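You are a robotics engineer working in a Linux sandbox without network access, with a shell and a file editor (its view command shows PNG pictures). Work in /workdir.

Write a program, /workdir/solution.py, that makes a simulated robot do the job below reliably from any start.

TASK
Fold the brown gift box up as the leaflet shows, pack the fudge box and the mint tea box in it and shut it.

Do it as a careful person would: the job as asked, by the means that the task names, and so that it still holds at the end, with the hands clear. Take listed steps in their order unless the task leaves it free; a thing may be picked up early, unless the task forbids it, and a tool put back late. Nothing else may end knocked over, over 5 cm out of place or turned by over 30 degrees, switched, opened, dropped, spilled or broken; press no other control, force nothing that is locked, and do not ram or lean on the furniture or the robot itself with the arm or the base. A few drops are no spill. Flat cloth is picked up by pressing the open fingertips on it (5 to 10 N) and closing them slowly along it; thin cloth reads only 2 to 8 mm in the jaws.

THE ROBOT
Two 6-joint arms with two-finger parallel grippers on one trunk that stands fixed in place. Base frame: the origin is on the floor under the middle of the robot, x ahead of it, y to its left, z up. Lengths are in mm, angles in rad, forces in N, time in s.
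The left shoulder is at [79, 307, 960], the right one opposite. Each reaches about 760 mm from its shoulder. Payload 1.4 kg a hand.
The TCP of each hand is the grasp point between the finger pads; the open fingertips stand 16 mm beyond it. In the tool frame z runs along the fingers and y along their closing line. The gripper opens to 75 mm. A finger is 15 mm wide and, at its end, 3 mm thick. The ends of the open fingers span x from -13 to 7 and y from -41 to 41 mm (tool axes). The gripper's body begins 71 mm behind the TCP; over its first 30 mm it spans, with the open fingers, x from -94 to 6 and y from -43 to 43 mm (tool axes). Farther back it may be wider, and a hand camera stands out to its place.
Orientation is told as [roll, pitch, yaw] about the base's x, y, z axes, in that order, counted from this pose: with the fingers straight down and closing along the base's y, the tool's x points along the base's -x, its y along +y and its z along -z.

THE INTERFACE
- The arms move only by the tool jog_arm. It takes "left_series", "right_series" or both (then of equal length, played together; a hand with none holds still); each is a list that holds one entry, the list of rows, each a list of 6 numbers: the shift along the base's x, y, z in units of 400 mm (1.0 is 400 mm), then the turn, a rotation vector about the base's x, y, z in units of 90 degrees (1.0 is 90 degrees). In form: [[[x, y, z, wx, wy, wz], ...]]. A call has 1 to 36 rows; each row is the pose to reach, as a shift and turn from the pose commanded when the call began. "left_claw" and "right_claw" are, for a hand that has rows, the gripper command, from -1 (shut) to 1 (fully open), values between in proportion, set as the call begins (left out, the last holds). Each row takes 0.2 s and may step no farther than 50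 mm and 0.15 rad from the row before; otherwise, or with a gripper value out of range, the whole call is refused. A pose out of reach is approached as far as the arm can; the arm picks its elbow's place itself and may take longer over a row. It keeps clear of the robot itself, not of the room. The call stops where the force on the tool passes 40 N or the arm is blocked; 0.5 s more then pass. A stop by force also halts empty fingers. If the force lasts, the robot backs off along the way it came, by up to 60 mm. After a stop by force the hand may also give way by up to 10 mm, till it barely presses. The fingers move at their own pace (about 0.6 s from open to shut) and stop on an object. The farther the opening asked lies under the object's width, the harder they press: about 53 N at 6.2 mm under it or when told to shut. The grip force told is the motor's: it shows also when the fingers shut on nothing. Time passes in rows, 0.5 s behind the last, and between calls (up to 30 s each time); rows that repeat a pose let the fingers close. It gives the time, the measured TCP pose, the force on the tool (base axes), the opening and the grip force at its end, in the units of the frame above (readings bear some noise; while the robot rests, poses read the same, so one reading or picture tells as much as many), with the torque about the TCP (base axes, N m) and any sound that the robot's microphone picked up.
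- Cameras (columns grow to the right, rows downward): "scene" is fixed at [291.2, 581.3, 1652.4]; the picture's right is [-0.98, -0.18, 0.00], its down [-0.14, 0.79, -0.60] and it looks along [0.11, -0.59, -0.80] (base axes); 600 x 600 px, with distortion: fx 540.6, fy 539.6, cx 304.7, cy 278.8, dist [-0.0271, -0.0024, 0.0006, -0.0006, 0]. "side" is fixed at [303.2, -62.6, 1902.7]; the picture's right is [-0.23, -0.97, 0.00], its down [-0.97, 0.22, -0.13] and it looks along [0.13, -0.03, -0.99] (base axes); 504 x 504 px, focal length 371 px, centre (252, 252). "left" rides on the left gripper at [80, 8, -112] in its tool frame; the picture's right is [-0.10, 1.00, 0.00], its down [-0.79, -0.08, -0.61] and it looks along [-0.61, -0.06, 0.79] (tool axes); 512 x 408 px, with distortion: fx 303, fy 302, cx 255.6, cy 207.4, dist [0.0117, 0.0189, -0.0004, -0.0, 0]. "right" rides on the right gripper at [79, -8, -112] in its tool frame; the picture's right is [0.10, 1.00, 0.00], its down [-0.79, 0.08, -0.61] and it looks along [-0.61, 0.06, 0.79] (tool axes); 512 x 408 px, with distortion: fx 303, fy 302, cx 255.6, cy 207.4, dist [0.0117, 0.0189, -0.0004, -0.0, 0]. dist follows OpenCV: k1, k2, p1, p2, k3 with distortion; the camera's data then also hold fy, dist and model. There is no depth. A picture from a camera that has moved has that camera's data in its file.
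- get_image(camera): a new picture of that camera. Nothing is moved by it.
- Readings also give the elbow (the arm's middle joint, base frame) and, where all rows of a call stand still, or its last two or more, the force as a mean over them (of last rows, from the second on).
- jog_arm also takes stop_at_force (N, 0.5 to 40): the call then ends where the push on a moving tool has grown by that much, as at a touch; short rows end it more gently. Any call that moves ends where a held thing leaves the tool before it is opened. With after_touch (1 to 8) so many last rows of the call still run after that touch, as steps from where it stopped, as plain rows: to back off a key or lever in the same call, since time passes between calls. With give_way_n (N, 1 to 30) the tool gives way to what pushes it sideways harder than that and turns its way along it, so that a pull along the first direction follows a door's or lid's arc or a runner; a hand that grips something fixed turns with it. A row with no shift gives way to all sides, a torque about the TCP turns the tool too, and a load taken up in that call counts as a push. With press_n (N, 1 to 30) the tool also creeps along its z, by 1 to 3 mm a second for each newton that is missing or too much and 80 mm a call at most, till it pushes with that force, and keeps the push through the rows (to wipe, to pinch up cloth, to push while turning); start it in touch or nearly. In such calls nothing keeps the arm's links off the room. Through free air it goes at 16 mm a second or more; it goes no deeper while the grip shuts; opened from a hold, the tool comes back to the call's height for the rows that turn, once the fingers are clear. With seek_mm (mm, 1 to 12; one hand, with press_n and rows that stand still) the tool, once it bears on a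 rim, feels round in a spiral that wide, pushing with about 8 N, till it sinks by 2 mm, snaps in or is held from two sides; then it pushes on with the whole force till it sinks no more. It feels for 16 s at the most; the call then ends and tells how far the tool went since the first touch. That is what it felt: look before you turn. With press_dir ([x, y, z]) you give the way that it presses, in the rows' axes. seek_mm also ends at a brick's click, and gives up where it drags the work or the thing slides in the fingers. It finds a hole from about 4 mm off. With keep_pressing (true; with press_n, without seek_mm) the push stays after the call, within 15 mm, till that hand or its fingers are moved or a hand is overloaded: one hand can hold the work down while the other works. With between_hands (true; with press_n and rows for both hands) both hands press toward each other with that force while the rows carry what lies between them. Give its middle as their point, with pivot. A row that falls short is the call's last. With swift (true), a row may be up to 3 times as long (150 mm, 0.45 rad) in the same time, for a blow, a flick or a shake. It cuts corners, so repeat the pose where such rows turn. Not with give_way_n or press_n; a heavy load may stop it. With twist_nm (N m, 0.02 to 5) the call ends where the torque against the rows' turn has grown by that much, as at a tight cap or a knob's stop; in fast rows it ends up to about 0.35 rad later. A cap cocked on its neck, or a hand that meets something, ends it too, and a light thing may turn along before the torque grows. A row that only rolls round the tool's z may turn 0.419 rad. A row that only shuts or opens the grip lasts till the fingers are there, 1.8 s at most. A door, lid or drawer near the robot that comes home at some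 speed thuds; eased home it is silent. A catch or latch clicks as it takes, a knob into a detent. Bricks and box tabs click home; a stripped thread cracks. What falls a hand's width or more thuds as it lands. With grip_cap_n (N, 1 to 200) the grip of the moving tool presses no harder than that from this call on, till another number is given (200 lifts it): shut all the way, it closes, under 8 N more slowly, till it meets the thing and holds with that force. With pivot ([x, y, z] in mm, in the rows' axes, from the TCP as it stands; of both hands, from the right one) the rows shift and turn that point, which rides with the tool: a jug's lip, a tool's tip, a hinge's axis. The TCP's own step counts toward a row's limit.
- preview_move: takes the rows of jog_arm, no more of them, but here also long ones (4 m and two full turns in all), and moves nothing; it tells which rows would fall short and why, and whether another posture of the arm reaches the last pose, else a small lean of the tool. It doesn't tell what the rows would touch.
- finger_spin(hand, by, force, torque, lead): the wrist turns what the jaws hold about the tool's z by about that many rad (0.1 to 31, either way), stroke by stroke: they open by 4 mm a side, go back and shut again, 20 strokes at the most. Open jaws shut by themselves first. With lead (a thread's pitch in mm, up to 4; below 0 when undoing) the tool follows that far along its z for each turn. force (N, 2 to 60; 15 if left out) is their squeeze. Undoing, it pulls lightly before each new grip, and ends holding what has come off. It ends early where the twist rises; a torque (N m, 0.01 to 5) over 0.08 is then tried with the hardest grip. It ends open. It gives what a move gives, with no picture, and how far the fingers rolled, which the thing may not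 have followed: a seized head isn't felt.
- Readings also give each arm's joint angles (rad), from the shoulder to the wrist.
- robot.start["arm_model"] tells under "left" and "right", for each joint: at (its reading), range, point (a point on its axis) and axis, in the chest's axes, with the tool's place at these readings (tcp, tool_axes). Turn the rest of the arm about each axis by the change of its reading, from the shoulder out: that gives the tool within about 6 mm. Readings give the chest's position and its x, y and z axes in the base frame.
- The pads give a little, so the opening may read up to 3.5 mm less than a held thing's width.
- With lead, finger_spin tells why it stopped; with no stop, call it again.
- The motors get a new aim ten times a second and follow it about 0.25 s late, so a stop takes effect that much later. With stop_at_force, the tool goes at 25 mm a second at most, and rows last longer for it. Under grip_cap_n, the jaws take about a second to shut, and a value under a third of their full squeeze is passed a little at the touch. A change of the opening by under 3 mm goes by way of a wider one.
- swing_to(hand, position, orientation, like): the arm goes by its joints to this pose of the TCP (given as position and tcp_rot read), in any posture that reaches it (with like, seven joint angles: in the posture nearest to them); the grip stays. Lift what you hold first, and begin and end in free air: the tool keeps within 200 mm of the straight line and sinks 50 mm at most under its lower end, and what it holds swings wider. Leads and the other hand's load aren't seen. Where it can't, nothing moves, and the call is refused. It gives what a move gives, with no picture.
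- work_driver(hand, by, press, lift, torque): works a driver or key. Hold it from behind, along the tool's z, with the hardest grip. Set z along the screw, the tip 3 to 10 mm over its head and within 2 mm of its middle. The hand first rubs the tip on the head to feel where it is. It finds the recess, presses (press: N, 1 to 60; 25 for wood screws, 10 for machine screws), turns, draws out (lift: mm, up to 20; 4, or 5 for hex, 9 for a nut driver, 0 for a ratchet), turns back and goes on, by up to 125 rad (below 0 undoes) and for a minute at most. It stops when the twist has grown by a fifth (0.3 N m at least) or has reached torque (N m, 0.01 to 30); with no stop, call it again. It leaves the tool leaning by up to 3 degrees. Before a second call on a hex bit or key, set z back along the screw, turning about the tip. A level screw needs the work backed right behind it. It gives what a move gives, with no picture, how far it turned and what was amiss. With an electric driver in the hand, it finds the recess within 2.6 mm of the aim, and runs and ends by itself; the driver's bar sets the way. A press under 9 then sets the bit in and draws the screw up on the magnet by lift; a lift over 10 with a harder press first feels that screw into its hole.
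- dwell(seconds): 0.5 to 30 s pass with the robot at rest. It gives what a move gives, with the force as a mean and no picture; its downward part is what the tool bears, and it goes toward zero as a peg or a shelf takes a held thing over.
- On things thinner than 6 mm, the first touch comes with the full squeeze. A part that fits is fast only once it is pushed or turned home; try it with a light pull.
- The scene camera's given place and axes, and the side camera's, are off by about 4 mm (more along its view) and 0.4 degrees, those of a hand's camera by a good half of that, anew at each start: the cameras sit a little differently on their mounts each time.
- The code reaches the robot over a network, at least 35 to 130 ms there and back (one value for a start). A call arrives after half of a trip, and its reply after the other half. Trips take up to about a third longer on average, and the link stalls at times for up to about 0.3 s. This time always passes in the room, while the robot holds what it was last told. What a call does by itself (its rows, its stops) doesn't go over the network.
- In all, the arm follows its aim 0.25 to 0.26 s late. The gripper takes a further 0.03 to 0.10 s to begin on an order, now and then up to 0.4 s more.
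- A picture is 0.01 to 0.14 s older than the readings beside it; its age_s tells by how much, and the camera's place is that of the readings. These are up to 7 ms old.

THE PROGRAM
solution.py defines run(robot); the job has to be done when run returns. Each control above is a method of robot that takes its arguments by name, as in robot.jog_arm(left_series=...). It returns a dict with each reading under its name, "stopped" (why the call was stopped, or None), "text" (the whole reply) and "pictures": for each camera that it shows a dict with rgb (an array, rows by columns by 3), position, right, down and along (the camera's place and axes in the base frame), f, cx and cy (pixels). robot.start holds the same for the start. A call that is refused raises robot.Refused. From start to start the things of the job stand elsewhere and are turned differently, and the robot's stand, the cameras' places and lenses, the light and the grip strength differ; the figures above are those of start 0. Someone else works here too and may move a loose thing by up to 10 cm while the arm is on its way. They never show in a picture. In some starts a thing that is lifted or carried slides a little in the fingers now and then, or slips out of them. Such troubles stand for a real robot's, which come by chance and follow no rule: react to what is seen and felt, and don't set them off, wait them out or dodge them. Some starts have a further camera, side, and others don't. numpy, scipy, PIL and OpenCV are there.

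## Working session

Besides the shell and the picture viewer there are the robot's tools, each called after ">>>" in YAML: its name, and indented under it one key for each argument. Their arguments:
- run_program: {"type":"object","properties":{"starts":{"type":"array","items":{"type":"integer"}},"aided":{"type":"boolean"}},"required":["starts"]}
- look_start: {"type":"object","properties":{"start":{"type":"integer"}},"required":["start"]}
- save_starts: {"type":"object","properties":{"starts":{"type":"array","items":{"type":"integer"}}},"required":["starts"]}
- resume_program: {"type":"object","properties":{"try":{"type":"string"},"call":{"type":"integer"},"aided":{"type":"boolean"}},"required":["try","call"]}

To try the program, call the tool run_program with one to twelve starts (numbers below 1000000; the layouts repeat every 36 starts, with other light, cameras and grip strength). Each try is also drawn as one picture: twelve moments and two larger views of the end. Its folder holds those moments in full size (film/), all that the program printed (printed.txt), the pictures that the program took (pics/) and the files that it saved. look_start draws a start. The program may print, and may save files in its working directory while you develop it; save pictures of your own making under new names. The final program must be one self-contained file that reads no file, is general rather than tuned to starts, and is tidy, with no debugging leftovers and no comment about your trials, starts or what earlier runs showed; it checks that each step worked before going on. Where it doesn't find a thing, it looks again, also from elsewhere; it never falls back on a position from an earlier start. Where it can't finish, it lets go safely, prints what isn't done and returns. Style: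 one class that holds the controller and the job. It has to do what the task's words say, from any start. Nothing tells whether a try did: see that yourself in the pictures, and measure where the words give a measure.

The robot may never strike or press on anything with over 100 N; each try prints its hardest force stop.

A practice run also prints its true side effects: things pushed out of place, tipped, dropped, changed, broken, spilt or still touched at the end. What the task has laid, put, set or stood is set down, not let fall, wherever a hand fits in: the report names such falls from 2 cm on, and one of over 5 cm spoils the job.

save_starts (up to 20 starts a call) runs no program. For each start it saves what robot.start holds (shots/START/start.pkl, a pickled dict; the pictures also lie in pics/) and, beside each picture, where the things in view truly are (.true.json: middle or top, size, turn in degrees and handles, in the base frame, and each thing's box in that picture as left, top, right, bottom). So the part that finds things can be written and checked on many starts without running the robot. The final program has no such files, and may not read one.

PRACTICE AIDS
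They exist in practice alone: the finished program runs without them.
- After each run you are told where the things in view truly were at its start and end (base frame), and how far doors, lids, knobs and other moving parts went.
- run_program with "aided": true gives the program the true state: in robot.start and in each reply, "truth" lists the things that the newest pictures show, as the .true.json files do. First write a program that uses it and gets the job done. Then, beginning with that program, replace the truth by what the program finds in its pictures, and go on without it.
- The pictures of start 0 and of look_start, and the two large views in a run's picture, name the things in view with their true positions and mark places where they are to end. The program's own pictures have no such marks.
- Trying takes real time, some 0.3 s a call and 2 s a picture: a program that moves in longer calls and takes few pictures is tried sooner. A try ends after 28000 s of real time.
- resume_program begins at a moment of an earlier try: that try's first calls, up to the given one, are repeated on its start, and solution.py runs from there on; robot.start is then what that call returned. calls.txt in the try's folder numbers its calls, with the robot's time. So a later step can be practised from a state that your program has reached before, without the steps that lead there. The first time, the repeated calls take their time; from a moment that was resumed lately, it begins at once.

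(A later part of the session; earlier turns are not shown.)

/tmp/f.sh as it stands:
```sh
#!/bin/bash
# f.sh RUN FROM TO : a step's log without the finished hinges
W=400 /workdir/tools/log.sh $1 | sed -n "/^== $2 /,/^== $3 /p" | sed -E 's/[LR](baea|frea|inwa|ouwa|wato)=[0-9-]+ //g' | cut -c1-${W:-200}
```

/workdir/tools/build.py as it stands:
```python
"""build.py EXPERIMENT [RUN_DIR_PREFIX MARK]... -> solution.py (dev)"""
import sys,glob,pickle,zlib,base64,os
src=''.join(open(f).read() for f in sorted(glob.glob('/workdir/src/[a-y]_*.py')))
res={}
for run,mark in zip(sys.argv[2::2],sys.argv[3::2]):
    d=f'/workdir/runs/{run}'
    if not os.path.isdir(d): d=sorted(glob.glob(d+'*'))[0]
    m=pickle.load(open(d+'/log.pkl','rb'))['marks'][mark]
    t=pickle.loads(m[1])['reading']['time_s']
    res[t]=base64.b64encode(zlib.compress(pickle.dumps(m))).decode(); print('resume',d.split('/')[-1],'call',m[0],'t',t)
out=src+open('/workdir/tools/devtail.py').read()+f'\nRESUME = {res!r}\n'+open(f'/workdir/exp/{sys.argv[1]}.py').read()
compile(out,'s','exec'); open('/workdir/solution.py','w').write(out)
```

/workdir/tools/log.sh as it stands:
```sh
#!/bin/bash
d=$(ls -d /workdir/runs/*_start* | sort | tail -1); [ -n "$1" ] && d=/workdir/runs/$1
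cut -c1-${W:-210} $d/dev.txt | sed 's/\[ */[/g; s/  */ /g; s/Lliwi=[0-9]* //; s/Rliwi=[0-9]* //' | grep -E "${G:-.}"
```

```bash
cd /workdir && python3 tools/build.py all && cp -r src /tmp/src_088
```

```text
(no output)
```

>>> run_program:
  starts: [37,57,52,58,50,65,64,56]
  aided: true

```text
start 37: the program ran to its end; ended at 912 s after 599 calls; force stops 1, the hardest at 40 N; side effects: none; picture: runs/088_start37/film.png
truly, at the start (base frame, mm): brown gift box middle [330.0, -16.0, 741.0], turned -78.0 degrees; fudge box middle [536.0, 290.0, 750.0], turned -54.0 degrees; brown gift box inside top [334.0, -15.0, 743.0], turned -78.0 degrees; mint tea box middle [236.0, -504.0, 750.0], turned 99.0 degrees; brown gift box right inner wall middle [373.0, -218.0, 741.0], turned to 0.0 degrees (shut 90.0, open 0.0); brown gift box right wall top middle [365.0, -184.0, 741.0], turned to 0.0 degrees (shut 90.0, open 0.0); brown gift box right outer wall middle [358.0, -149.0, 741.0], turned to 0.0 degrees (shut 90.0, open 0.0); brown gift box right front ear middle [263.0, -161.0, 741.0], turned to -0.0 degrees (shut 90.0, open 0.0); brown gift box right back ear middle [450.0, -122.0, 741.0], turned to 0.0 degrees (shut 90.0, open 0.0); brown gift box front wall middle [236.0, -36.0, 741.0], turned to 0.0 degrees (shut 90.0, open 0.0); brown gift box left inner wall middle [287.0, 187.0, 741.0], turned to 0.0 degrees (shut 90.0, open 0.0); brown gift box back wall middle [424.0, 4.0, 741.0], turned to -0.0 degrees (shut 90.0, open 0.0); brown gift box right lid wing middle [542.0, -90.0, 741.0], turned to 0.0 degrees (shut 90.0, open 0.0); brown gift box left wall top middle [294.0, 153.0, 741.0], turned to 0.0 degrees (shut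 90.0, open 0.0); brown gift box left outer wall middle [302.0, 117.0, 741.0], turned to 0.0 degrees (shut 90.0, open 0.0); box leaflet middle [639.0, -415.0, 873.0], turned -95.0 degrees
truly, at the end (base frame, mm): brown gift box middle [420.0, 9.0, 741.0], turned -93.0 degrees; brown gift box left wall top middle [425.0, 109.0, 807.0], turned to 79.3 degrees (shut 90.0, open 0.0); box leaflet middle [639.0, -415.0, 873.0], turned -95.0 degrees; brown gift box right wall top middle [415.0, -91.0, 807.0], turned to 78.1 degrees (shut 90.0, open 0.0); brown gift box left outer wall middle [425.0, 113.0, 774.0], turned to 89.7 degrees (shut 90.0, open 0.0); brown gift box left inner wall middle [425.0, 106.0, 776.0], turned to 99.9 degrees (shut 90.0, open 0.0); brown gift box right outer wall middle [415.0, -94.0, 774.0], turned to 89.7 degrees (shut 90.0, open 0.0); brown gift box right front ear middle [378.0, -89.0, 774.0], turned to 89.6 degrees (shut 90.0, open 0.0); brown gift box right inner wall middle [415.0, -87.0, 776.0], turned to 101.1 degrees (shut 90.0, open 0.0); brown gift box lid middle [420.0, 9.0, 804.0], turned to 90.9 degrees (shut 90.0, open 0.0); brown gift box front wall middle [354.0, 13.0, 774.0], turned to 86.9 degrees (shut 90.0, open 0.0); brown gift box tuck flap middle [359.0, 12.0, 773.0], turned to 88.6 degrees (shut 90.0, open 0.0); brown gift box back wall middle [483.0, 6.0, 774.0], turned to 91.2 degrees (shut 90.0, open 0.0)
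truly, parts that move: brown gift box right inner wall turns from 90 (shut) to 0 (open) degrees: 0 at the start, 0 to 133.9 on the way, 101.1 at the end; brown gift box right wall top turns from 90 (shut) to 0 (open) degrees: 0 at the start, -0.3 to 80.1 on the way, 78.1 at the end; brown gift box right outer wall turns from 90 (shut) to 0 (open) degrees: 0 at the start, -0.1 to 90.7 on the way, 89.7 at the end; brown gift box right front ear turns from 90 (shut) to 0 (open) degrees: -0 at the start, -26.7 to 162.1 on the way, 89.6 at the end; brown gift box right back ear turns from 90 (shut) to 0 (open) degrees: 0 at the start, -7.7 to 146.8 on the way, 89.6 at the end; brown gift box front wall turns from 90 (shut) to 0 (open) degrees: 0 at the start, 0 to 146.1 on the way, 86.9 at the end; brown gift box left inner wall turns from 90 (shut) to 0 (open) degrees: 0 at the start, 0 to 131.9 on the way, 99.9 at the end; brown gift box back wall turns from 90 (shut) to 0 (open) degrees: -0 at the start, -0.1 to 144.7 on the way, 91.2 at the end
[1 #52 store<make_room<lay_blank: the arms stopped: stopped in row 8 (left hand): the held thing left the tool; the commande] [13 #438 check_grip<pick<store: the mint tea box is not in the hand] DONE

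start 57: the program ran to its end; ended at 945 s after 620 calls; force stops 1, the hardest at 40 N; side effects: none; picture: runs/088_start57/film.png
truly, at the start (base frame, mm): brown gift box middle [328.0, 11.0, 741.0], turned -106.0 degrees; fudge box middle [410.0, 326.0, 750.0], turned 150.0 degrees; brown gift box inside top [332.0, 10.0, 743.0], turned -106.0 degrees; mint tea box middle [344.0, -316.0, 750.0], turned -92.0 degrees; brown gift box right outer wall middle [290.0, -120.0, 741.0], turned to 0.0 degrees (shut 90.0, open 0.0); brown gift box right wall top middle [280.0, -154.0, 741.0], turned to 0.0 degrees (shut 90.0, open 0.0); brown gift box right back ear middle [384.0, -139.0, 741.0], turned to 0.0 degrees (shut 90.0, open 0.0); brown gift box right inner wall middle [270.0, -188.0, 741.0], turned to 0.0 degrees (shut 90.0, open 0.0); brown gift box right front ear middle [201.0, -86.0, 741.0], turned to -0.0 degrees (shut 90.0, open 0.0); brown gift box front wall middle [236.0, 38.0, 741.0], turned to 0.0 degrees (shut 90.0, open 0.0); brown gift box left front ear middle [272.0, 161.0, 741.0], turned to -0.0 degrees (shut 90.0, open 0.0); brown gift box back wall middle [421.0, -16.0, 741.0], turned to -0.0 degrees (shut 90.0, open 0.0); brown gift box left outer wall middle [366.0, 141.0, 741.0], turned to 0.0 degrees (shut 90.0, open 0.0); brown gift box right lid wing middle [481.0, -155.0, 741.0], turned to 0.0 degrees (shut 90.0, open 0.0); brown gift box left wall top middle [376.0, 176.0, 741.0], turned to 0.0 degrees (shut 90.0, open 0.0); brown gift box left inner wall middle [386.0, 210.0, 741.0], turned to 0.0 degrees (shut 90.0, open 0.0)
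truly, at the end (base frame, mm): brown gift box middle [401.0, 3.0, 741.0], turned -94.0 degrees; brown gift box left wall top middle [408.0, 103.0, 807.0], turned to 78.5 degrees (shut 90.0, open 0.0); brown gift box right wall top middle [395.0, -96.0, 807.0], turned to 78.7 degrees (shut 90.0, open 0.0); brown gift box left front ear middle [370.0, 106.0, 775.0], turned to 89.6 degrees (shut 90.0, open 0.0); brown gift box left outer wall middle [408.0, 107.0, 774.0], turned to 89.7 degrees (shut 90.0, open 0.0); box leaflet middle [651.0, -406.0, 873.0], turned -95.0 degrees; brown gift box right outer wall middle [395.0, -100.0, 774.0], turned to 89.7 degrees (shut 90.0, open 0.0); brown gift box left inner wall middle [407.0, 100.0, 776.0], turned to 100.8 degrees (shut 90.0, open 0.0); brown gift box right front ear middle [358.0, -94.0, 775.0], turned to 89.6 degrees (shut 90.0, open 0.0); brown gift box right inner wall middle [395.0, -93.0, 776.0], turned to 100.5 degrees (shut 90.0, open 0.0); brown gift box right lid wing middle [396.0, -89.0, 780.0], turned to 89.1 degrees (shut 90.0, open 0.0); brown gift box lid middle [402.0, 3.0, 804.0], turned to 90.9 degrees (shut 90.0, open 0.0); brown gift box front wall middle [335.0, 8.0, 774.0], turned to 86.0 degrees (shut 90.0, open 0.0); brown gift box tuck flap middle [340.0, 7.0, 773.0], turned to 88.6 degrees (shut 90.0, open 0.0); brown gift box back wall middle [465.0, -1.0, 774.0], turned to 91.2 degrees (shut 90.0, open 0.0)
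truly, parts that move: brown gift box right outer wall turns from 90 (shut) to 0 (open) degrees: 0 at the start, -0.2 to 90.9 on the way, 89.7 at the end; brown gift box right wall top turns from 90 (shut) to 0 (open) degrees: 0 at the start, 0 to 81.4 on the way, 78.7 at the end; brown gift box right back ear turns from 90 (shut) to 0 (open) degrees: 0 at the start, -8.5 to 143.9 on the way, 89.6 at the end; brown gift box right inner wall turns from 90 (shut) to 0 (open) degrees: 0 at the start, 0 to 133.6 on the way, 100.5 at the end; brown gift box right front ear turns from 90 (shut) to 0 (open) degrees: -0 at the start, -25.4 to 159.7 on the way, 89.6 at the end; brown gift box front wall turns from 90 (shut) to 0 (open) degrees: 0 at the start, 0 to 145.7 on the way, 86 at the end; brown gift box left front ear turns from 90 (shut) to 0 (open) degrees: -0 at the start, -25.4 to 163.3 on the way, 89.6 at the end; brown gift box back wall turns from 90 (shut) to 0 (open) degrees: -0 at the start, -0.1 to 145.2 on the way, 91.2 at the end
DONE

start 52: the program ran to its end; ended at 914 s after 588 calls; force stops 1, the hardest at 40 N; side effects: none; picture: runs/088_start52/film.png
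truly, at the start (base frame, mm): brown gift box middle [409.0, 46.0, 741.0], turned -66.0 degrees; fudge box middle [410.0, 310.0, 750.0], turned 143.0 degrees; brown gift box inside top [413.0, 48.0, 743.0], turned -66.0 degrees; mint tea box middle [272.0, -233.0, 750.0], turned -98.0 degrees; brown gift box right front ear middle [375.0, -110.0, 741.0], turned to -0.0 degrees (shut 90.0, open 0.0); brown gift box front wall middle [321.0, 6.0, 741.0], turned to 0.0 degrees (shut 90.0, open 0.0); brown gift box right outer wall middle [465.0, -78.0, 741.0], turned to 0.0 degrees (shut 90.0, open 0.0); brown gift box right wall top middle [480.0, -110.0, 741.0], turned to 0.0 degrees (shut 90.0, open 0.0); brown gift box right inner wall middle [495.0, -142.0, 741.0], turned to 0.0 degrees (shut 90.0, open 0.0); brown gift box left inner wall middle [323.0, 235.0, 741.0], turned to 0.0 degrees (shut 90.0, open 0.0); brown gift box left wall top middle [338.0, 203.0, 741.0], turned to 0.0 degrees (shut 90.0, open 0.0); brown gift box left front ear middle [269.0, 124.0, 741.0], turned to -0.0 degrees (shut 90.0, open 0.0); brown gift box left outer wall middle [353.0, 170.0, 741.0], turned to 0.0 degrees (shut 90.0, open 0.0); brown gift box right back ear middle [549.0, -32.0, 741.0], turned to 0.0 degrees (shut 90.0, open 0.0); brown gift box back wall middle [497.0, 86.0, 741.0], turned to -0.0 degrees (shut 90.0, open 0.0); brown gift box left back ear middle [442.0, 203.0, 741.0], turned to 0.0 degrees (shut 90.0, open 0.0)
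truly, at the end (base frame, mm): brown gift box middle [399.0, 1.0, 741.0], turned -90.0 degrees; brown gift box left wall top middle [399.0, 101.0, 807.0], turned to 79.0 degrees (shut 90.0, open 0.0); brown gift box right wall top middle [399.0, -99.0, 807.0], turned to 78.6 degrees (shut 90.0, open 0.0); box leaflet middle [645.0, -343.0, 873.0], turned -96.0 degrees; brown gift box left outer wall middle [399.0, 104.0, 774.0], turned to 89.7 degrees (shut 90.0, open 0.0); brown gift box right outer wall middle [399.0, -103.0, 774.0], turned to 89.7 degrees (shut 90.0, open 0.0); brown gift box left inner wall middle [399.0, 97.0, 776.0], turned to 100.3 degrees (shut 90.0, open 0.0); brown gift box right inner wall middle [399.0, -95.0, 776.0], turned to 100.6 degrees (shut 90.0, open 0.0); brown gift box left lid wing middle [399.0, 93.0, 780.0], turned to 89.3 degrees (shut 90.0, open 0.0); brown gift box right lid wing middle [399.0, -91.0, 780.0], turned to 89.1 degrees (shut 90.0, open 0.0); brown gift box lid middle [399.0, 1.0, 804.0], turned to 90.9 degrees (shut 90.0, open 0.0); brown gift box front wall middle [334.0, 1.0, 774.0], turned to 87.7 degrees (shut 90.0, open 0.0); brown gift box tuck flap middle [337.0, 1.0, 773.0], turned to 88.6 degrees (shut 90.0, open 0.0); brown gift box back wall middle [462.0, 1.0, 774.0], turned to 91.2 degrees (shut 90.0, open 0.0)
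truly, parts that move: brown gift box right front ear turns from 90 (shut) to 0 (open) degrees: -0 at the start, -27.9 to 160.1 on the way, 89.6 at the end; brown gift box front wall turns from 90 (shut) to 0 (open) degrees: 0 at the start, 0 to 146.9 on the way, 87.7 at the end; brown gift box right outer wall turns from 90 (shut) to 0 (open) degrees: 0 at the start, -0.1 to 90.8 on the way, 89.7 at the end; brown gift box right wall top turns from 90 (shut) to 0 (open) degrees: 0 at the start, -1.1 to 81.1 on the way, 78.6 at the end; brown gift box right inner wall turns from 90 (shut) to 0 (open) degrees: 0 at the start, 0 to 131.3 on the way, 100.6 at the end; brown gift box left inner wall turns from 90 (shut) to 0 (open) degrees: 0 at the start, 0 to 131.4 on the way, 100.3 at the end; brown gift box left wall top turns from 90 (shut) to 0 (open) degrees: 0 at the start, 0 to 80.4 on the way, 79 at the end; brown gift box left front ear turns from 90 (shut) to 0 (open) degrees: -0 at the start, -27.9 to 164.1 on the way, 89.6 at the end
DONE

start 58: the program ran to its end; ended at 914 s after 579 calls; force stops 0; side effects: none; picture: runs/088_start58/film.png
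truly, at the start (base frame, mm): brown gift box middle [447.0, 117.0, 741.0], turned -78.0 degrees; fudge box middle [510.0, 391.0, 750.0], turned -144.0 degrees; brown gift box inside top [451.0, 118.0, 743.0], turned -78.0 degrees; mint tea box middle [272.0, -236.0, 750.0], turned 61.0 degrees; brown gift box right front ear middle [380.0, -29.0, 741.0], turned to -0.0 degrees (shut 90.0, open 0.0); brown gift box front wall middle [353.0, 97.0, 741.0], turned to 0.0 degrees (shut 90.0, open 0.0); brown gift box right outer wall middle [474.0, -16.0, 741.0], turned to 0.0 degrees (shut 90.0, open 0.0); brown gift box right wall top middle [482.0, -52.0, 741.0], turned to 0.0 degrees (shut 90.0, open 0.0); brown gift box right inner wall middle [489.0, -86.0, 741.0], turned to 0.0 degrees (shut 90.0, open 0.0); brown gift box left front ear middle [327.0, 223.0, 741.0], turned to -0.0 degrees (shut 90.0, open 0.0); brown gift box left inner wall middle [405.0, 320.0, 741.0], turned to 0.0 degrees (shut 90.0, open 0.0); brown gift box right back ear middle [566.0, 10.0, 741.0], turned to 0.0 degrees (shut 90.0, open 0.0); brown gift box left wall top middle [412.0, 285.0, 741.0], turned to 0.0 degrees (shut 90.0, open 0.0); brown gift box back wall middle [541.0, 136.0, 741.0], turned to -0.0 degrees (shut 90.0, open 0.0); brown gift box left outer wall middle [419.0, 250.0, 741.0], turned to 0.0 degrees (shut 90.0, open 0.0)
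truly, at the end (base frame, mm): brown gift box middle [402.0, -7.0, 741.0], turned -94.0 degrees; brown gift box right wall top middle [395.0, -107.0, 807.0], turned to 78.3 degrees (shut 90.0, open 0.0); brown gift box left wall top middle [410.0, 92.0, 807.0], turned to 88.7 degrees (shut 90.0, open 0.0); brown gift box right outer wall middle [395.0, -111.0, 774.0], turned to 89.7 degrees (shut 90.0, open 0.0); brown gift box right front ear middle [358.0, -105.0, 774.0], turned to 89.6 degrees (shut 90.0, open 0.0); brown gift box right inner wall middle [395.0, -104.0, 776.0], turned to 101.0 degrees (shut 90.0, open 0.0); brown gift box left outer wall middle [410.0, 96.0, 774.0], turned to 89.6 degrees (shut 90.0, open 0.0); brown gift box left inner wall middle [409.0, 89.0, 775.0], turned to 90.6 degrees (shut 90.0, open 0.0); brown gift box left lid wing middle [409.0, 84.0, 780.0], turned to 89.6 degrees (shut 90.0, open 0.0); brown gift box lid middle [402.0, -7.0, 804.0], turned to 90.9 degrees (shut 90.0, open 0.0); box leaflet middle [732.0, -260.0, 873.0], turned -93.0 degrees; brown gift box tuck flap middle [341.0, -3.0, 773.0], turned to 88.6 degrees (shut 90.0, open 0.0); brown gift box front wall middle [337.0, -3.0, 774.0], turned to 87.6 degrees (shut 90.0, open 0.0); brown gift box back wall middle [465.0, -12.0, 774.0], turned to 91.2 degrees (shut 90.0, open 0.0)
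truly, parts that move: brown gift box right front ear turns from 90 (shut) to 0 (open) degrees: -0 at the start, -22.7 to 162.3 on the way, 89.6 at the end; brown gift box front wall turns from 90 (shut) to 0 (open) degrees: 0 at the start, 0 to 144.7 on the way, 87.6 at the end; brown gift box right outer wall turns from 90 (shut) to 0 (open) degrees: 0 at the start, -0.1 to 90.9 on the way, 89.7 at the end; brown gift box right wall top turns from 90 (shut) to 0 (open) degrees: 0 at the start, -1.2 to 80.5 on the way, 78.3 at the end; brown gift box right inner wall turns from 90 (shut) to 0 (open) degrees: 0 at the start, 0 to 130.9 on the way, 101 at the end; brown gift box left front ear turns from 90 (shut) to 0 (open) degrees: -0 at the start, -22.7 to 159.6 on the way, 89.6 at the end; brown gift box left inner wall turns from 90 (shut) to 0 (open) degrees: 0 at the start, 0 to 130.1 on the way, 90.6 at the end; brown gift box right back ear turns from 90 (shut) to 0 (open) degrees: 0 at the start, -20.2 to 144.3 on the way, 89.6 at the end
DONE

start 50: the program ran to its end; ended at 907 s after 596 calls; force stops 0; side effects: none; picture: runs/088_start50/film.png
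truly, at the start (base frame, mm): brown gift box middle [305.0, -44.0, 741.0], turned -75.0 degrees; fudge box middle [209.0, 333.0, 750.0], turned -4.0 degrees; brown gift box inside top [309.0, -43.0, 743.0], turned -75.0 degrees; mint tea box middle [247.0, -374.0, 750.0], turned 145.0 degrees; brown gift box right wall top middle [351.0, -210.0, 741.0], turned to 0.0 degrees (shut 90.0, open 0.0); brown gift box right inner wall middle [360.0, -244.0, 741.0], turned to 0.0 degrees (shut 90.0, open 0.0); brown gift box left back ear middle [362.0, 105.0, 741.0], turned to 0.0 degrees (shut 90.0, open 0.0); brown gift box left outer wall middle [268.0, 87.0, 741.0], turned to 0.0 degrees (shut 90.0, open 0.0); brown gift box right outer wall middle [341.0, -175.0, 741.0], turned to 0.0 degrees (shut 90.0, open 0.0); brown gift box left wall top middle [259.0, 122.0, 741.0], turned to 0.0 degrees (shut 90.0, open 0.0); brown gift box left inner wall middle [249.0, 156.0, 741.0], turned to 0.0 degrees (shut 90.0, open 0.0); brown gift box right front ear middle [247.0, -193.0, 741.0], turned to -0.0 degrees (shut 90.0, open 0.0); brown gift box right back ear middle [431.0, -143.0, 741.0], turned to 0.0 degrees (shut 90.0, open 0.0); brown gift box left lid wing middle [459.0, 119.0, 741.0], turned to 0.0 degrees (shut 90.0, open 0.0); brown gift box left front ear middle [179.0, 55.0, 741.0], turned to -0.0 degrees (shut 90.0, open 0.0); brown gift box back wall middle [398.0, -18.0, 741.0], turned to -0.0 degrees (shut 90.0, open 0.0)
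truly, at the end (base frame, mm): brown gift box middle [412.0, -5.0, 741.0], turned -92.0 degrees; box leaflet middle [630.0, -362.0, 873.0], turned -97.0 degrees; brown gift box right wall top middle [409.0, -105.0, 807.0], turned to 78.7 degrees (shut 90.0, open 0.0); brown gift box left wall top middle [414.0, 95.0, 807.0], turned to 79.0 degrees (shut 90.0, open 0.0); brown gift box right outer wall middle [409.0, -108.0, 774.0], turned to 89.7 degrees (shut 90.0, open 0.0); brown gift box right front ear middle [371.0, -104.0, 775.0], turned to 89.6 degrees (shut 90.0, open 0.0); brown gift box right inner wall middle [409.0, -101.0, 776.0], turned to 100.6 degrees (shut 90.0, open 0.0); brown gift box left front ear middle [377.0, 96.0, 775.0], turned to 89.6 degrees (shut 90.0, open 0.0); brown gift box left outer wall middle [415.0, 98.0, 774.0], turned to 89.7 degrees (shut 90.0, open 0.0); brown gift box left inner wall middle [414.0, 91.0, 776.0], turned to 100.2 degrees (shut 90.0, open 0.0); brown gift box left lid wing middle [414.0, 87.0, 780.0], turned to 89.2 degrees (shut 90.0, open 0.0); brown gift box lid middle [412.0, -5.0, 804.0], turned to 90.9 degrees (shut 90.0, open 0.0); brown gift box tuck flap middle [350.0, -3.0, 773.0], turned to 88.6 degrees (shut 90.0, open 0.0); brown gift box front wall middle [345.0, -3.0, 774.0], turned to 85.5 degrees (shut 90.0, open 0.0); brown gift box back wall middle [475.0, -7.0, 774.0], turned to 91.2 degrees (shut 90.0, open 0.0)
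truly, parts that move: brown gift box right wall top turns from 90 (shut) to 0 (open) degrees: 0 at the start, -0.3 to 80.7 on the way, 78.7 at the end; brown gift box right inner wall turns from 90 (shut) to 0 (open) degrees: 0 at the start, 0 to 130.5 on the way, 100.6 at the end; brown gift box left back ear turns from 90 (shut) to 0 (open) degrees: 0 at the start, -15.7 to 144.3 on the way, 89.5 at the end; brown gift box left outer wall turns from 90 (shut) to 0 (open) degrees: 0 at the start, -0.2 to 90.6 on the way, 89.7 at the end; brown gift box right outer wall turns from 90 (shut) to 0 (open) degrees: 0 at the start, -0.2 to 90.9 on the way, 89.7 at the end; brown gift box left wall top turns from 90 (shut) to 0 (open) degrees: 0 at the start, 0 to 81.2 on the way, 79 at the end; brown gift box left inner wall turns from 90 (shut) to 0 (open) degrees: 0 at the start, 0 to 135.4 on the way, 100.2 at the end; brown gift box right front ear turns from 90 (shut) to 0 (open) degrees: -0 at the start, -27.9 to 163.9 on the way, 89.6 at the end
[13 #433 pick<pack<pack_item: the arms stopped: out of reach] DONE

start 65: the program ran to its end; ended at 955 s after 621 calls; force stops 0; side effects: none; picture: runs/088_start65/film.png
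truly, at the start (base frame, mm): brown gift box middle [352.0, -81.0, 741.0], turned -57.0 degrees; fudge box middle [542.0, 251.0, 750.0], turned -148.0 degrees; brown gift box inside top [355.0, -78.0, 743.0], turned -57.0 degrees; mint tea box middle [304.0, -405.0, 750.0], turned 85.0 degrees; brown gift box left back ear middle [361.0, 79.0, 741.0], turned to 0.0 degrees (shut 90.0, open 0.0); brown gift box right front ear middle [343.0, -240.0, 741.0], turned to -0.0 degrees (shut 90.0, open 0.0); brown gift box left wall top middle [258.0, 63.0, 741.0], turned to 0.0 degrees (shut 90.0, open 0.0); brown gift box left outer wall middle [277.0, 33.0, 741.0], turned to 0.0 degrees (shut 90.0, open 0.0); brown gift box right outer wall middle [427.0, -194.0, 741.0], turned to 0.0 degrees (shut 90.0, open 0.0); brown gift box left inner wall middle [238.0, 93.0, 741.0], turned to 0.0 degrees (shut 90.0, open 0.0); brown gift box front wall middle [272.0, -133.0, 741.0], turned to 0.0 degrees (shut 90.0, open 0.0); brown gift box right wall top middle [447.0, -224.0, 741.0], turned to 0.0 degrees (shut 90.0, open 0.0); brown gift box left lid wing middle [449.0, 122.0, 741.0], turned to 0.0 degrees (shut 90.0, open 0.0); brown gift box right inner wall middle [466.0, -254.0, 741.0], turned to 0.0 degrees (shut 90.0, open 0.0); brown gift box back wall middle [433.0, -27.0, 741.0], turned to -0.0 degrees (shut 90.0, open 0.0); brown gift box right back ear middle [502.0, -136.0, 741.0], turned to 0.0 degrees (shut 90.0, open 0.0)
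truly, at the end (base frame, mm): brown gift box middle [415.0, -9.0, 741.0], turned -92.0 degrees; brown gift box right wall top middle [412.0, -109.0, 807.0], turned to 78.6 degrees (shut 90.0, open 0.0); brown gift box left wall top middle [418.0, 91.0, 807.0], turned to 79.2 degrees (shut 90.0, open 0.0); brown gift box right outer wall middle [412.0, -112.0, 774.0], turned to 89.7 degrees (shut 90.0, open 0.0); brown gift box right front ear middle [375.0, -108.0, 775.0], turned to 89.6 degrees (shut 90.0, open 0.0); brown gift box left front ear middle [380.0, 92.0, 775.0], turned to 89.6 degrees (shut 90.0, open 0.0); brown gift box right inner wall middle [413.0, -105.0, 776.0], turned to 100.6 degrees (shut 90.0, open 0.0); brown gift box right lid wing middle [413.0, -101.0, 780.0], turned to 89.1 degrees (shut 90.0, open 0.0); brown gift box left outer wall middle [418.0, 95.0, 774.0], turned to 89.7 degrees (shut 90.0, open 0.0); brown gift box left inner wall middle [418.0, 88.0, 776.0], turned to 100.0 degrees (shut 90.0, open 0.0); box leaflet middle [692.0, -392.0, 873.0], turned -102.0 degrees; brown gift box lid middle [416.0, -9.0, 804.0], turned to 90.9 degrees (shut 90.0, open 0.0); brown gift box tuck flap middle [354.0, -7.0, 773.0], turned to 88.6 degrees (shut 90.0, open 0.0); brown gift box front wall middle [349.0, -7.0, 774.0], turned to 85.4 degrees (shut 90.0, open 0.0); brown gift box back wall middle [479.0, -11.0, 774.0], turned to 91.2 degrees (shut 90.0, open 0.0)
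truly, parts that move: brown gift box left back ear turns from 90 (shut) to 0 (open) degrees: 0 at the start, -16 to 150.1 on the way, 89.6 at the end; brown gift box right front ear turns from 90 (shut) to 0 (open) degrees: -0 at the start, -27.9 to 160.2 on the way, 89.6 at the end; brown gift box left wall top turns from 90 (shut) to 0 (open) degrees: 0 at the start, 0 to 80.8 on the way, 79.2 at the end; brown gift box left outer wall turns from 90 (shut) to 0 (open) degrees: 0 at the start, -0.2 to 90.5 on the way, 89.7 at the end; brown gift box right outer wall turns from 90 (shut) to 0 (open) degrees: 0 at the start, -0.2 to 90.7 on the way, 89.7 at the end; brown gift box left inner wall turns from 90 (shut) to 0 (open) degrees: 0 at the start, 0 to 135.3 on the way, 100 at the end; brown gift box front wall turns from 90 (shut) to 0 (open) degrees: 0 at the start, 0 to 147 on the way, 85.4 at the end; brown gift box right wall top turns from 90 (shut) to 0 (open) degrees: 0 at the start, 0 to 81.1 on the way, 78.6 at the end
DONE

start 64: the program ran to its end; ended at 797 s after 499 calls; force stops 1, the hardest at 40 N; side effects: none; picture: runs/088_start64/film.png
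truly, at the start (base frame, mm): brown gift box middle [356.0, 68.0, 741.0], turned -175.0 degrees; fudge box middle [451.0, 451.0, 750.0], turned 36.0 degrees; brown gift box inside top [356.0, 64.0, 743.0], turned -175.0 degrees; mint tea box middle [250.0, -340.0, 750.0], turned -45.0 degrees; brown gift box front wall middle [347.0, 164.0, 741.0], turned to 0.0 degrees (shut 90.0, open 0.0); brown gift box right front ear middle [219.0, 151.0, 741.0], turned to -0.0 degrees (shut 90.0, open 0.0); brown gift box right lid wing middle [258.0, -134.0, 741.0], turned to 0.0 degrees (shut 90.0, open 0.0); brown gift box right back ear middle [237.0, -39.0, 741.0], turned to 0.0 degrees (shut 90.0, open 0.0); brown gift box left front ear middle [475.0, 175.0, 741.0], turned to -0.0 degrees (shut 90.0, open 0.0); brown gift box lid middle [374.0, -122.0, 741.0], turned to 0.0 degrees (shut 90.0, open 0.0); brown gift box back wall middle [365.0, -28.0, 741.0], turned to -0.0 degrees (shut 90.0, open 0.0); brown gift box right outer wall middle [221.0, 55.0, 741.0], turned to -0.0 degrees (shut 90.0, open 0.0); brown gift box tuck flap middle [383.0, -213.0, 741.0], turned to -0.0 degrees (shut 90.0, open 0.0); brown gift box left outer wall middle [491.0, 81.0, 741.0], turned to 0.0 degrees (shut 90.0, open 0.0); brown gift box right wall top middle [185.0, 52.0, 741.0], turned to 0.0 degrees (shut 90.0, open 0.0); brown gift box right inner wall middle [150.0, 49.0, 741.0], turned to 0.0 degrees (shut 90.0, open 0.0)
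truly, at the end (base frame, mm): brown gift box middle [435.0, 9.0, 741.0], turned -93.0 degrees; fudge box middle [444.0, 50.0, 753.0], turned -3.0 degrees; brown gift box inside top [439.0, 9.0, 743.0], turned -93.0 degrees; mint tea box middle [250.0, -340.0, 750.0], turned -45.0 degrees; brown gift box left lid wing middle [506.0, 121.0, 870.0], turned to -0.7 degrees (shut 90.0, open 0.0); brown gift box left wall top middle [441.0, 109.0, 807.0], turned to 79.1 degrees (shut 90.0, open 0.0); brown gift box right lid wing middle [492.0, -111.0, 870.0], turned to -1.3 degrees (shut 90.0, open 0.0); brown gift box left outer wall middle [441.0, 112.0, 774.0], turned to 89.7 degrees (shut 90.0, open 0.0); brown gift box left inner wall middle [441.0, 105.0, 776.0], turned to 100.1 degrees (shut 90.0, open 0.0); brown gift box right wall top middle [429.0, -91.0, 807.0], turned to 79.2 degrees (shut 90.0, open 0.0); box leaflet middle [648.0, -208.0, 873.0], turned -97.0 degrees; brown gift box right outer wall middle [429.0, -94.0, 774.0], turned to 89.7 degrees (shut 90.0, open 0.0); brown gift box right inner wall middle [429.0, -87.0, 776.0], turned to 100.1 degrees (shut 90.0, open 0.0); brown gift box tuck flap middle [500.0, 5.0, 960.0], turned to 0.2 degrees (shut 90.0, open 0.0); brown gift box lid middle [499.0, 5.0, 869.0], turned to -1.5 degrees (shut 90.0, open 0.0); brown gift box front wall middle [371.0, 13.0, 774.0], turned to 89.8 degrees (shut 90.0, open 0.0)
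truly, parts that move: brown gift box front wall turns from 90 (shut) to 0 (open) degrees: 0 at the start, -0.4 to 143.5 on the way, 89.8 at the end; brown gift box right front ear turns from 90 (shut) to 0 (open) degrees: -0 at the start, -19.5 to 159.3 on the way, 89.6 at the end; brown gift box right lid wing turns from 90 (shut) to 0 (open) degrees: 0 at the start, -4.5 to 0.3 on the way, -1.3 at the end; brown gift box right back ear turns from 90 (shut) to 0 (open) degrees: 0 at the start, -19.2 to 154.9 on the way, 89.6 at the end; brown gift box left front ear turns from 90 (shut) to 0 (open) degrees: -0 at the start, -19.5 to 159 on the way, 89.6 at the end; brown gift box lid turns from 90 (shut) to 0 (open) degrees: 0 at the start, -2.6 to 0.6 on the way, -1.5 at the end; brown gift box back wall turns from 90 (shut) to 0 (open) degrees: -0 at the start, -0.1 to 144.5 on the way, 90.8 at the end; brown gift box right outer wall turns from 90 (shut) to 0 (open) degrees: -0 at the start, -0.1 to 90.6 on the way, 89.7 at the end
[9 #355 roll_side<lock_side: the side wall does not roll over] [13 #478 swing<turn_near<store: the arms stopped: out of reach] [13 #487 swing<turn_near<store: the arms stopped: out of reach] [13 #496 swing<turn_near<store: the arms stopped: out of reach] [13 #499 reach<park<survey: the right arm cannot reach [ 386. -355.  993.]] DIED SystemError('enough')

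start 56: the program ran to its end; ended at 895 s after 564 calls; force stops 0; side effects: none; picture: runs/088_start56/film.png
truly, at the start (base frame, mm): brown gift box middle [262.0, -31.0, 741.0], turned -73.0 degrees; fudge box middle [450.0, 238.0, 750.0], turned 145.0 degrees; brown gift box inside top [266.0, -30.0, 743.0], turned -73.0 degrees; mint tea box middle [267.0, -459.0, 750.0], turned 113.0 degrees; brown gift box right inner wall middle [324.0, -229.0, 741.0], turned to 0.0 degrees (shut 90.0, open 0.0); brown gift box left outer wall middle [222.0, 99.0, 741.0], turned to 0.0 degrees (shut 90.0, open 0.0); brown gift box left back ear middle [315.0, 120.0, 741.0], turned to 0.0 degrees (shut 90.0, open 0.0); brown gift box right wall top middle [313.0, -195.0, 741.0], turned to 0.0 degrees (shut 90.0, open 0.0); brown gift box back wall middle [355.0, -2.0, 741.0], turned to -0.0 degrees (shut 90.0, open 0.0); brown gift box left wall top middle [211.0, 133.0, 741.0], turned to 0.0 degrees (shut 90.0, open 0.0); brown gift box right outer wall middle [303.0, -161.0, 741.0], turned to 0.0 degrees (shut 90.0, open 0.0); brown gift box left inner wall middle [201.0, 167.0, 741.0], turned to 0.0 degrees (shut 90.0, open 0.0); brown gift box left front ear middle [133.0, 64.0, 741.0], turned to -0.0 degrees (shut 90.0, open 0.0); brown gift box right back ear middle [392.0, -125.0, 741.0], turned to 0.0 degrees (shut 90.0, open 0.0); brown gift box front wall middle [170.0, -59.0, 741.0], turned to 0.0 degrees (shut 90.0, open 0.0); brown gift box left lid wing middle [412.0, 137.0, 741.0], turned to 0.0 degrees (shut 90.0, open 0.0)
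truly, at the end (base frame, mm): brown gift box middle [409.0, -9.0, 741.0], turned -88.0 degrees; box leaflet middle [614.0, -389.0, 873.0], turned -103.0 degrees; brown gift box right wall top middle [413.0, -109.0, 807.0], turned to 78.1 degrees (shut 90.0, open 0.0); brown gift box left wall top middle [405.0, 91.0, 807.0], turned to 78.2 degrees (shut 90.0, open 0.0); brown gift box right outer wall middle [413.0, -112.0, 774.0], turned to 89.7 degrees (shut 90.0, open 0.0); brown gift box left outer wall middle [405.0, 94.0, 774.0], turned to 89.7 degrees (shut 90.0, open 0.0); brown gift box left front ear middle [368.0, 90.0, 774.0], turned to 89.6 degrees (shut 90.0, open 0.0); brown gift box right inner wall middle [413.0, -105.0, 776.0], turned to 101.2 degrees (shut 90.0, open 0.0); brown gift box left inner wall middle [405.0, 87.0, 776.0], turned to 101.1 degrees (shut 90.0, open 0.0); brown gift box left lid wing middle [406.0, 81.0, 780.0], turned to 94.5 degrees (shut 90.0, open 0.0); brown gift box lid middle [409.0, -9.0, 804.0], turned to 90.9 degrees (shut 90.0, open 0.0); brown gift box front wall middle [343.0, -11.0, 774.0], turned to 86.9 degrees (shut 90.0, open 0.0); brown gift box tuck flap middle [348.0, -11.0, 773.0], turned to 88.6 degrees (shut 90.0, open 0.0); brown gift box back wall middle [472.0, -7.0, 774.0], turned to 91.2 degrees (shut 90.0, open 0.0)
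truly, parts that move: brown gift box right inner wall turns from 90 (shut) to 0 (open) degrees: 0 at the start, 0 to 129.6 on the way, 101.2 at the end; brown gift box left outer wall turns from 90 (shut) to 0 (open) degrees: 0 at the start, -0.2 to 90.5 on the way, 89.7 at the end; brown gift box left back ear turns from 90 (shut) to 0 (open) degrees: 0 at the start, -16 to 147.1 on the way, 89.6 at the end; brown gift box right wall top turns from 90 (shut) to 0 (open) degrees: 0 at the start, -0.3 to 80.2 on the way, 78.1 at the end; brown gift box back wall turns from 90 (shut) to 0 (open) degrees: -0 at the start, -0.1 to 144.6 on the way, 91.2 at the end; brown gift box left wall top turns from 90 (shut) to 0 (open) degrees: 0 at the start, 0 to 80.2 on the way, 78.2 at the end; brown gift box right outer wall turns from 90 (shut) to 0 (open) degrees: 0 at the start, -0.2 to 90.9 on the way, 89.7 at the end; brown gift box left inner wall turns from 90 (shut) to 0 (open) degrees: 0 at the start, 0 to 134.1 on the way, 101.1 at the end
DONE
```

```bash
cd /workdir; W=200 /tmp/f.sh 088_start64 13 end | head -40; echo; W=200 /tmp/f.sh 088_start50 12 14 | head -60; cat exp/pv.py
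```

```text
== 13 call 472 t=753 bawa=91 frwa=90 box[435, 9, 741]-3/0
 pack the mint tea box f[444, 50, 753]-3/0 m[250, -340, 750]-45/0
#477 EST 0.51 [432.8 5.5 -4.2] d[-0.6 4.4 -1.8] | bawa=91 frwa=90 box[435, 9, 741]-3/0
 #478 NOTE ["right hand out of reach, approached as far as the arm can: row 14 (row 14: the arm would meet the robot's body; short by 7.0 mm and 0.07 rad)"]
#478 FAIL swing<turn_near<store L[-83 337 187] e[0 0 0] a0 F[-2 -1 -1] g74.8 R[-166 358 165] e[0 0 0] a0 F[1 1 1] g0.1 | bawa=91 frwa=90 box[435, 9, 741]-3/0
Trouble in the step "pack the mint tea box": the arms stopped: out of reach.
#486 EST 0.53 [433.1 4.1 -3.8] d[0.3 -1.4 0.5] | bawa=91 frwa=90 box[435, 9, 741]-3/0
 #487 NOTE ["right hand out of reach, approached as far as the arm can: row 14 (row 14: the arm would meet the robot's body; short by 7.0 mm and 0.07 rad)"]
#487 FAIL swing<turn_near<store L[-76 343 189] e[0 0 0] a0 F[-1 0 0] g74.8 R[-169 355 163] e[0 0 0] a0 F[0 1 1] g0.0 | bawa=91 frwa=90 box[435, 9, 741]-3/0
Trouble in the step "pack the mint tea box": the arms stopped: out of reach.
#495 EST 0.53 [433.1 4.1 -4. ] d[-0.1 0. -0.2] | bawa=91 frwa=90 box[435, 9, 741]-3/0
 #496 NOTE ["right hand out of reach, approached as far as the arm can: row 14 (row 14: the arm would meet the robot's body; short by 7.0 mm and 0.07 rad)"]
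#496 FAIL swing<turn_near<store L[-75 341 192] e[0 0 0] a0 F[2 1 -1] g74.8 R[-167 355 165] e[0 0 0] a0 F[1 2 1] g0.0 | bawa=91 frwa=90 box[435, 9, 741]-3/0
Trouble in the step "pack the mint tea box": the arms stopped: out of reach.
#499 FAIL reach<park<survey L[-77 341 190] e[0 0 0] a0 F[0 1 0] g74.8 R[-22 361 254] e[0 0 1] a0 F[1 0 0] g74.8 | bawa=91 frwa=90 box[435, 9, 741]-3/0
n.py", line 1847, in run
 try: experiment(g)
 ~~~~~~~~~~^^^
 File "solution.py", line 1855, in experiment
 g.run_from(0)
 ~~~~~~~~~~^^^
 File "solution.py", line 1834, in run_from
 if not s.attempt(*st): return SUMMARY.append('GAVE UP')
 ~~~~~~~~~^^^^^
 File "solution.py", line 1830, in attempt
 return GiftBoxPacker.attempt(s, what, logged, *a)
 ~~~~~~~~~~~~~~~~~~~~~^^^^^^^^^^^^^^^^^^^^^
 File "solution.py", line 1760, in attempt
 step(*arguments)
 ~~~~^^^^^^^^^^^^
 File "solution.py", line 1827, in logged
 if s.fails >= MAX_FAILS: raise SystemError('enough')
 ^^^^^^^^^^^^^^^^^^^^^^^^^^^
SystemError: enough
#499 died L[-77 341 190] e[0 0 0] a0 F[0 1 0] g74.8 R[-22 361 254] e[0 0 1] a0 F[1 0 0] g74.8 | bawa=91 frwa=90 box[435, 9, 741]-3/0

== 12 call 380 t=579 bawa=86 frwa=89 Lliwi=-5 box[436, 2, 741]-2/0
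 pack the fudge box f[381, 419, 750]2/0 m[247, -374, 750]145/0
#388 EST 0.48 [439.3 0.2 -3.2] d[19.3 4.9 -3.2] | bawa=86 frwa=89 Lliwi=-5 box[436, 2, 741]-2/0
#391 item [382.3 425.2 1.2] 0.98 L[-120 417 69] e[-3 -2 -1] a1 F[1 1 1] g75.0 R[-41 354 189] e[-1 0 -1] a0 F[0 0 0] g74.9 | bawa=86 frwa=89 Lliwi=-5 box[436, 2, 741]-2/0
#393 gripped L[-82 421 9] e[-1 0 0] a0 F[0 1 1] g51.4 R[-41 354 189] e[-1 0 -1] a0 F[1 0 0] g74.9 | bawa=86 frwa=89 Lliwi=-5 box[436, 2, 741]-2/0
#396 in hand [0.7 -0.1] 0.98 L[-25 188 90] e[-5 -2 -5] a1 F[1 0 -4] g51.4 | bawa=86 frwa=89 Lliwi=-5 box[436, 2, 741]-2/0
#398 down L[5 39 16] e[-4 -1 4] a1 F[-3 0 4] g51.4 | bawa=86 frwa=89 Lliwi=-5 box[439, 1, 741]-3/0
#402 inside [447.1 35.1 -4.4] 0.95 L[-11 25 135] e[-1 0 0] a1 F[-2 2 -1] g74.8 | bawa=86 frwa=89 Lliwi=-5 box[439, 1, 741]-3/0
== 13 call 402 t=614 bawa=86 frwa=89 Lliwi=-5 box[439, 1, 741]-3/0
 pack the mint tea box f[449, 39, 753]-3/0 m[247, -374, 750]145/0
#407 EST 0.51 [442.4 0.2 -4.2] d[3.1 0. -1.1] | bawa=86 frwa=89 Lliwi=-5 box[439, 1, 741]-3/0
#410 item [239.8 -377.2 -35.2] 0.96 L[-92 341 192] e[-4 2 2] a0 F[-1 1 -2] g74.8 R[-163 397 77] e[-4 -2 0] a1 F[0 -1 0] g74.9 | bawa=86 frwa=89 Lliwi=-5 box[439, 1, 741]-3/0
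#412 gripped L[-91 341 192] e[-4 2 2] a0 F[-1 0 0] g74.8 R[-175 390 9] e[-1 -1 0] a0 F[0 0 1] g52.8 | bawa=86 frwa=89 Lliwi=-5 box[439, 1, 741]-3/0
#415 in hand [-0.7 3.6] 0.92 L[-91 342 192] e[-3 2 2] a0 F[0 0 -1] g74.8 R[-28 409 39] e[5 0 -1] a1 F[-3 0 0] g52.7 | bawa=86 frwa=89 Lliwi=-5 box[439, 1, 741]-3/0
#417 down L[-91 342 192] e[-3 2 2] a0 F[0 0 0] g74.8 R[-32 409 10] e[0 1 4] a0 F[0 0 5] g52.7 | bawa=86 frwa=89 Lliwi=-5 box[439, 1, 741]-3/0
#425 EST 0.57 [442.7 0.9 -4.3] d[0.4 0.6 -0.1] | bawa=86 frwa=89 Lliwi=-5 box[439, 1, 741]-3/0
#428 item [343.8 -397.2 0.8] 0.98 L[-89 338 189] e[0 -1 -1] a0 F[0 0 -1] g74.8 R[-71 410 66] e[-4 -2 -4] a1 F[1 -1 0] g74.8 | bawa=86 frwa=89 Lliwi=-5 box[439, 1, 741]-3/0
#430 item [326. -395. -1.] 0.97 L[-89 338 189] e[0 -1 -1] a0 F[-2 -1 -1] g74.8 R[-100 410 71] e[3 3 2] a0 F[2 0 -1] g74.8 | bawa=86 frwa=89 Lliwi=-5 box[439, 1, 741]-3/0
#432 item [326. -395. 0.] 0.98 L[-89 338 189] e[0 -1 -1] a0 F[-2 -1 0] g74.8 R[-119 405 71] e[3 0 1] a1 F[1 0 0] g74.8 | bawa=86 frwa=89 Lliwi=-5 box[439, 1, 741]-3/0
 #433 NOTE ["right hand out of reach, approached as far as the arm can: row 1 (row 1: the arm would meet the robot's body; short by 4.0 mm and 0.0 rad)"]
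#433 FAIL pick<pack<pack_item L[-89 338 189] e[0 0 0] a0 F[-1 0 0] g74.8 R[-122 402 61] e[0 0 0] a0 F[-1 1 1] g74.8 | bawa=86 frwa=89 Lliwi=-5 box[439, 1, 741]-3/0
Trouble in the step "pack the mint tea box": the arms stopped: out of reach.
#445 EST 0.58 [442.8 0.5 -4.3] d[0.1 -0.3 -0. ] | bawa=86 frwa=89 Lliwi=-5 box[439, 1, 741]-3/0
#448 item [326.5 -394.5 -0.5] 0.96 L[-89 340 190] e[0 0 0] a0 F[-2 0 0] g74.8 R[-90 401 80] e[-3 -2 1] a0 F[0 0 0] g74.8 | bawa=86 frwa=89 Lliwi=-5 box[439, 1, 741]-3/0
#450 gripped L[-89 340 190] e[0 0 0] a0 F[0 0 0] g74.8 R[-86 401 8] e[0 -1 -1] a0 F[2 -1 0] g52.7 | bawa=86 frwa=89 Lliwi=-5 box[439, 1, 741]-3/0
#453 in hand [-0.8 -2.5] 0.94 L[-88 340 191] e[1 1 1] a0 F[0 0 0] g74.8 R[-33 407 40] e[-1 -2 0] a0 F[-3 0 1] g52.5 | bawa=86 frwa=89 Lliwi=-5 box[439, 1, 741]-3/0
#455 down L[-88 340 191] e[1 1 1] a0 F[-1 0 -1] g74.8 R[-34 407 9] e[-3 -2 -2] a0 F[0 -1 1] g52.5 | bawa=86 frwa=89 Lliwi=-5 box[439, 1, 741]-3/0
#463 EST 0.52 [442.6 -0.1 -4.2] d[-0.2 -0.6 0.1] | bawa=86 frwa=89 Lliwi=-5 box[439, 1, 741]-3/0
#466 item [380.2 -400.8 0.2] 0.97 L[-88 340 190] e[0 0 0] a0 F[0 0 0] g74.8 R[-73 408 65] e[-6 -3 -4] a1 F[-1 0 1] g74.7 | bawa=86 frwa=89 Lliwi=-5 box[439, 1, 741]-3/0
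#468 gripped L[-88 340 190] e[0 0 0] a0 F[1 0 0] g74.8 R[-34 403 7] e[-2 -1 -2] a0 F[0 0 1] g52.8 | bawa=86 frwa=89 Lliwi=-5 box[439, 1, 741]-3/0
#471 in hand [0.7 -0. ] 0.93 R[-20 188 92] e[0 -2 -3] a1 F[-1 0 -1] g52.8 | bawa=86 frwa=89 Lliwi=-5 box[439, 1, 741]-3/0
#473 down R[12 40 15] e[-3 0 3] a0 F[-2 0 5] g52.8 | bawa=86 frwa=89 Lliwi=-5 box[441, 2, 741]-2/0
#477 inside [448.9 -37.1 -3.8] 0.94 R[-10 25 137] e[0 0 2] a1 F[-3 4 -1] g74.5 | bawa=86 frwa=89 Lliwi=-5 box[441, -1, 741]-2/0
== 14 call 477 t=720 bawa=86 frwa=89 Lliwi=-5 box[441, -1, 741]-2/0
def experiment(g):
    rng=np.random.default_rng(1); out=[]; g.leaflet=vec(900,0,0); g.table=(150,900,-700,700)
    for hand in HANDS:
        s=SIDE[hand]
        g.hover((300,400,200,0,10,0))
        while len(out)<(250 if hand=='left' else 500):
            place=vec(rng.uniform(190,330),s*rng.uniform(250,520),rng.uniform(-115,115)); lean=rng.choice([30,30,30,15,0,45,-15]); back,h=[(0,9),(70,9),(70,45)][rng.integers(3)]
            pose=g.grasp_pose(hand,place,lean,back,h); r=g.room(hand,pose)
            if not -15<r<45: continue
            q=g.posture(hand,*pose[:2]); tip,axes=pose[:2]; tcp=tip-16*axes[:,2]; p0,a0=g.arms[hand].sent
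            rows=[np.r_[(p-p0)/400,logm(axes@a0.T)/(np.pi/2)].tolist() for p in (tcp+(70,0,60),tcp)]
            rep=g.robot.r.preview_move(**{hand+'_series':[rows]})
            out.append((hand,place,lean,back,h,r,q,rep['text']))
    pickle.dump(out,open('pv.pkl','wb'))
```

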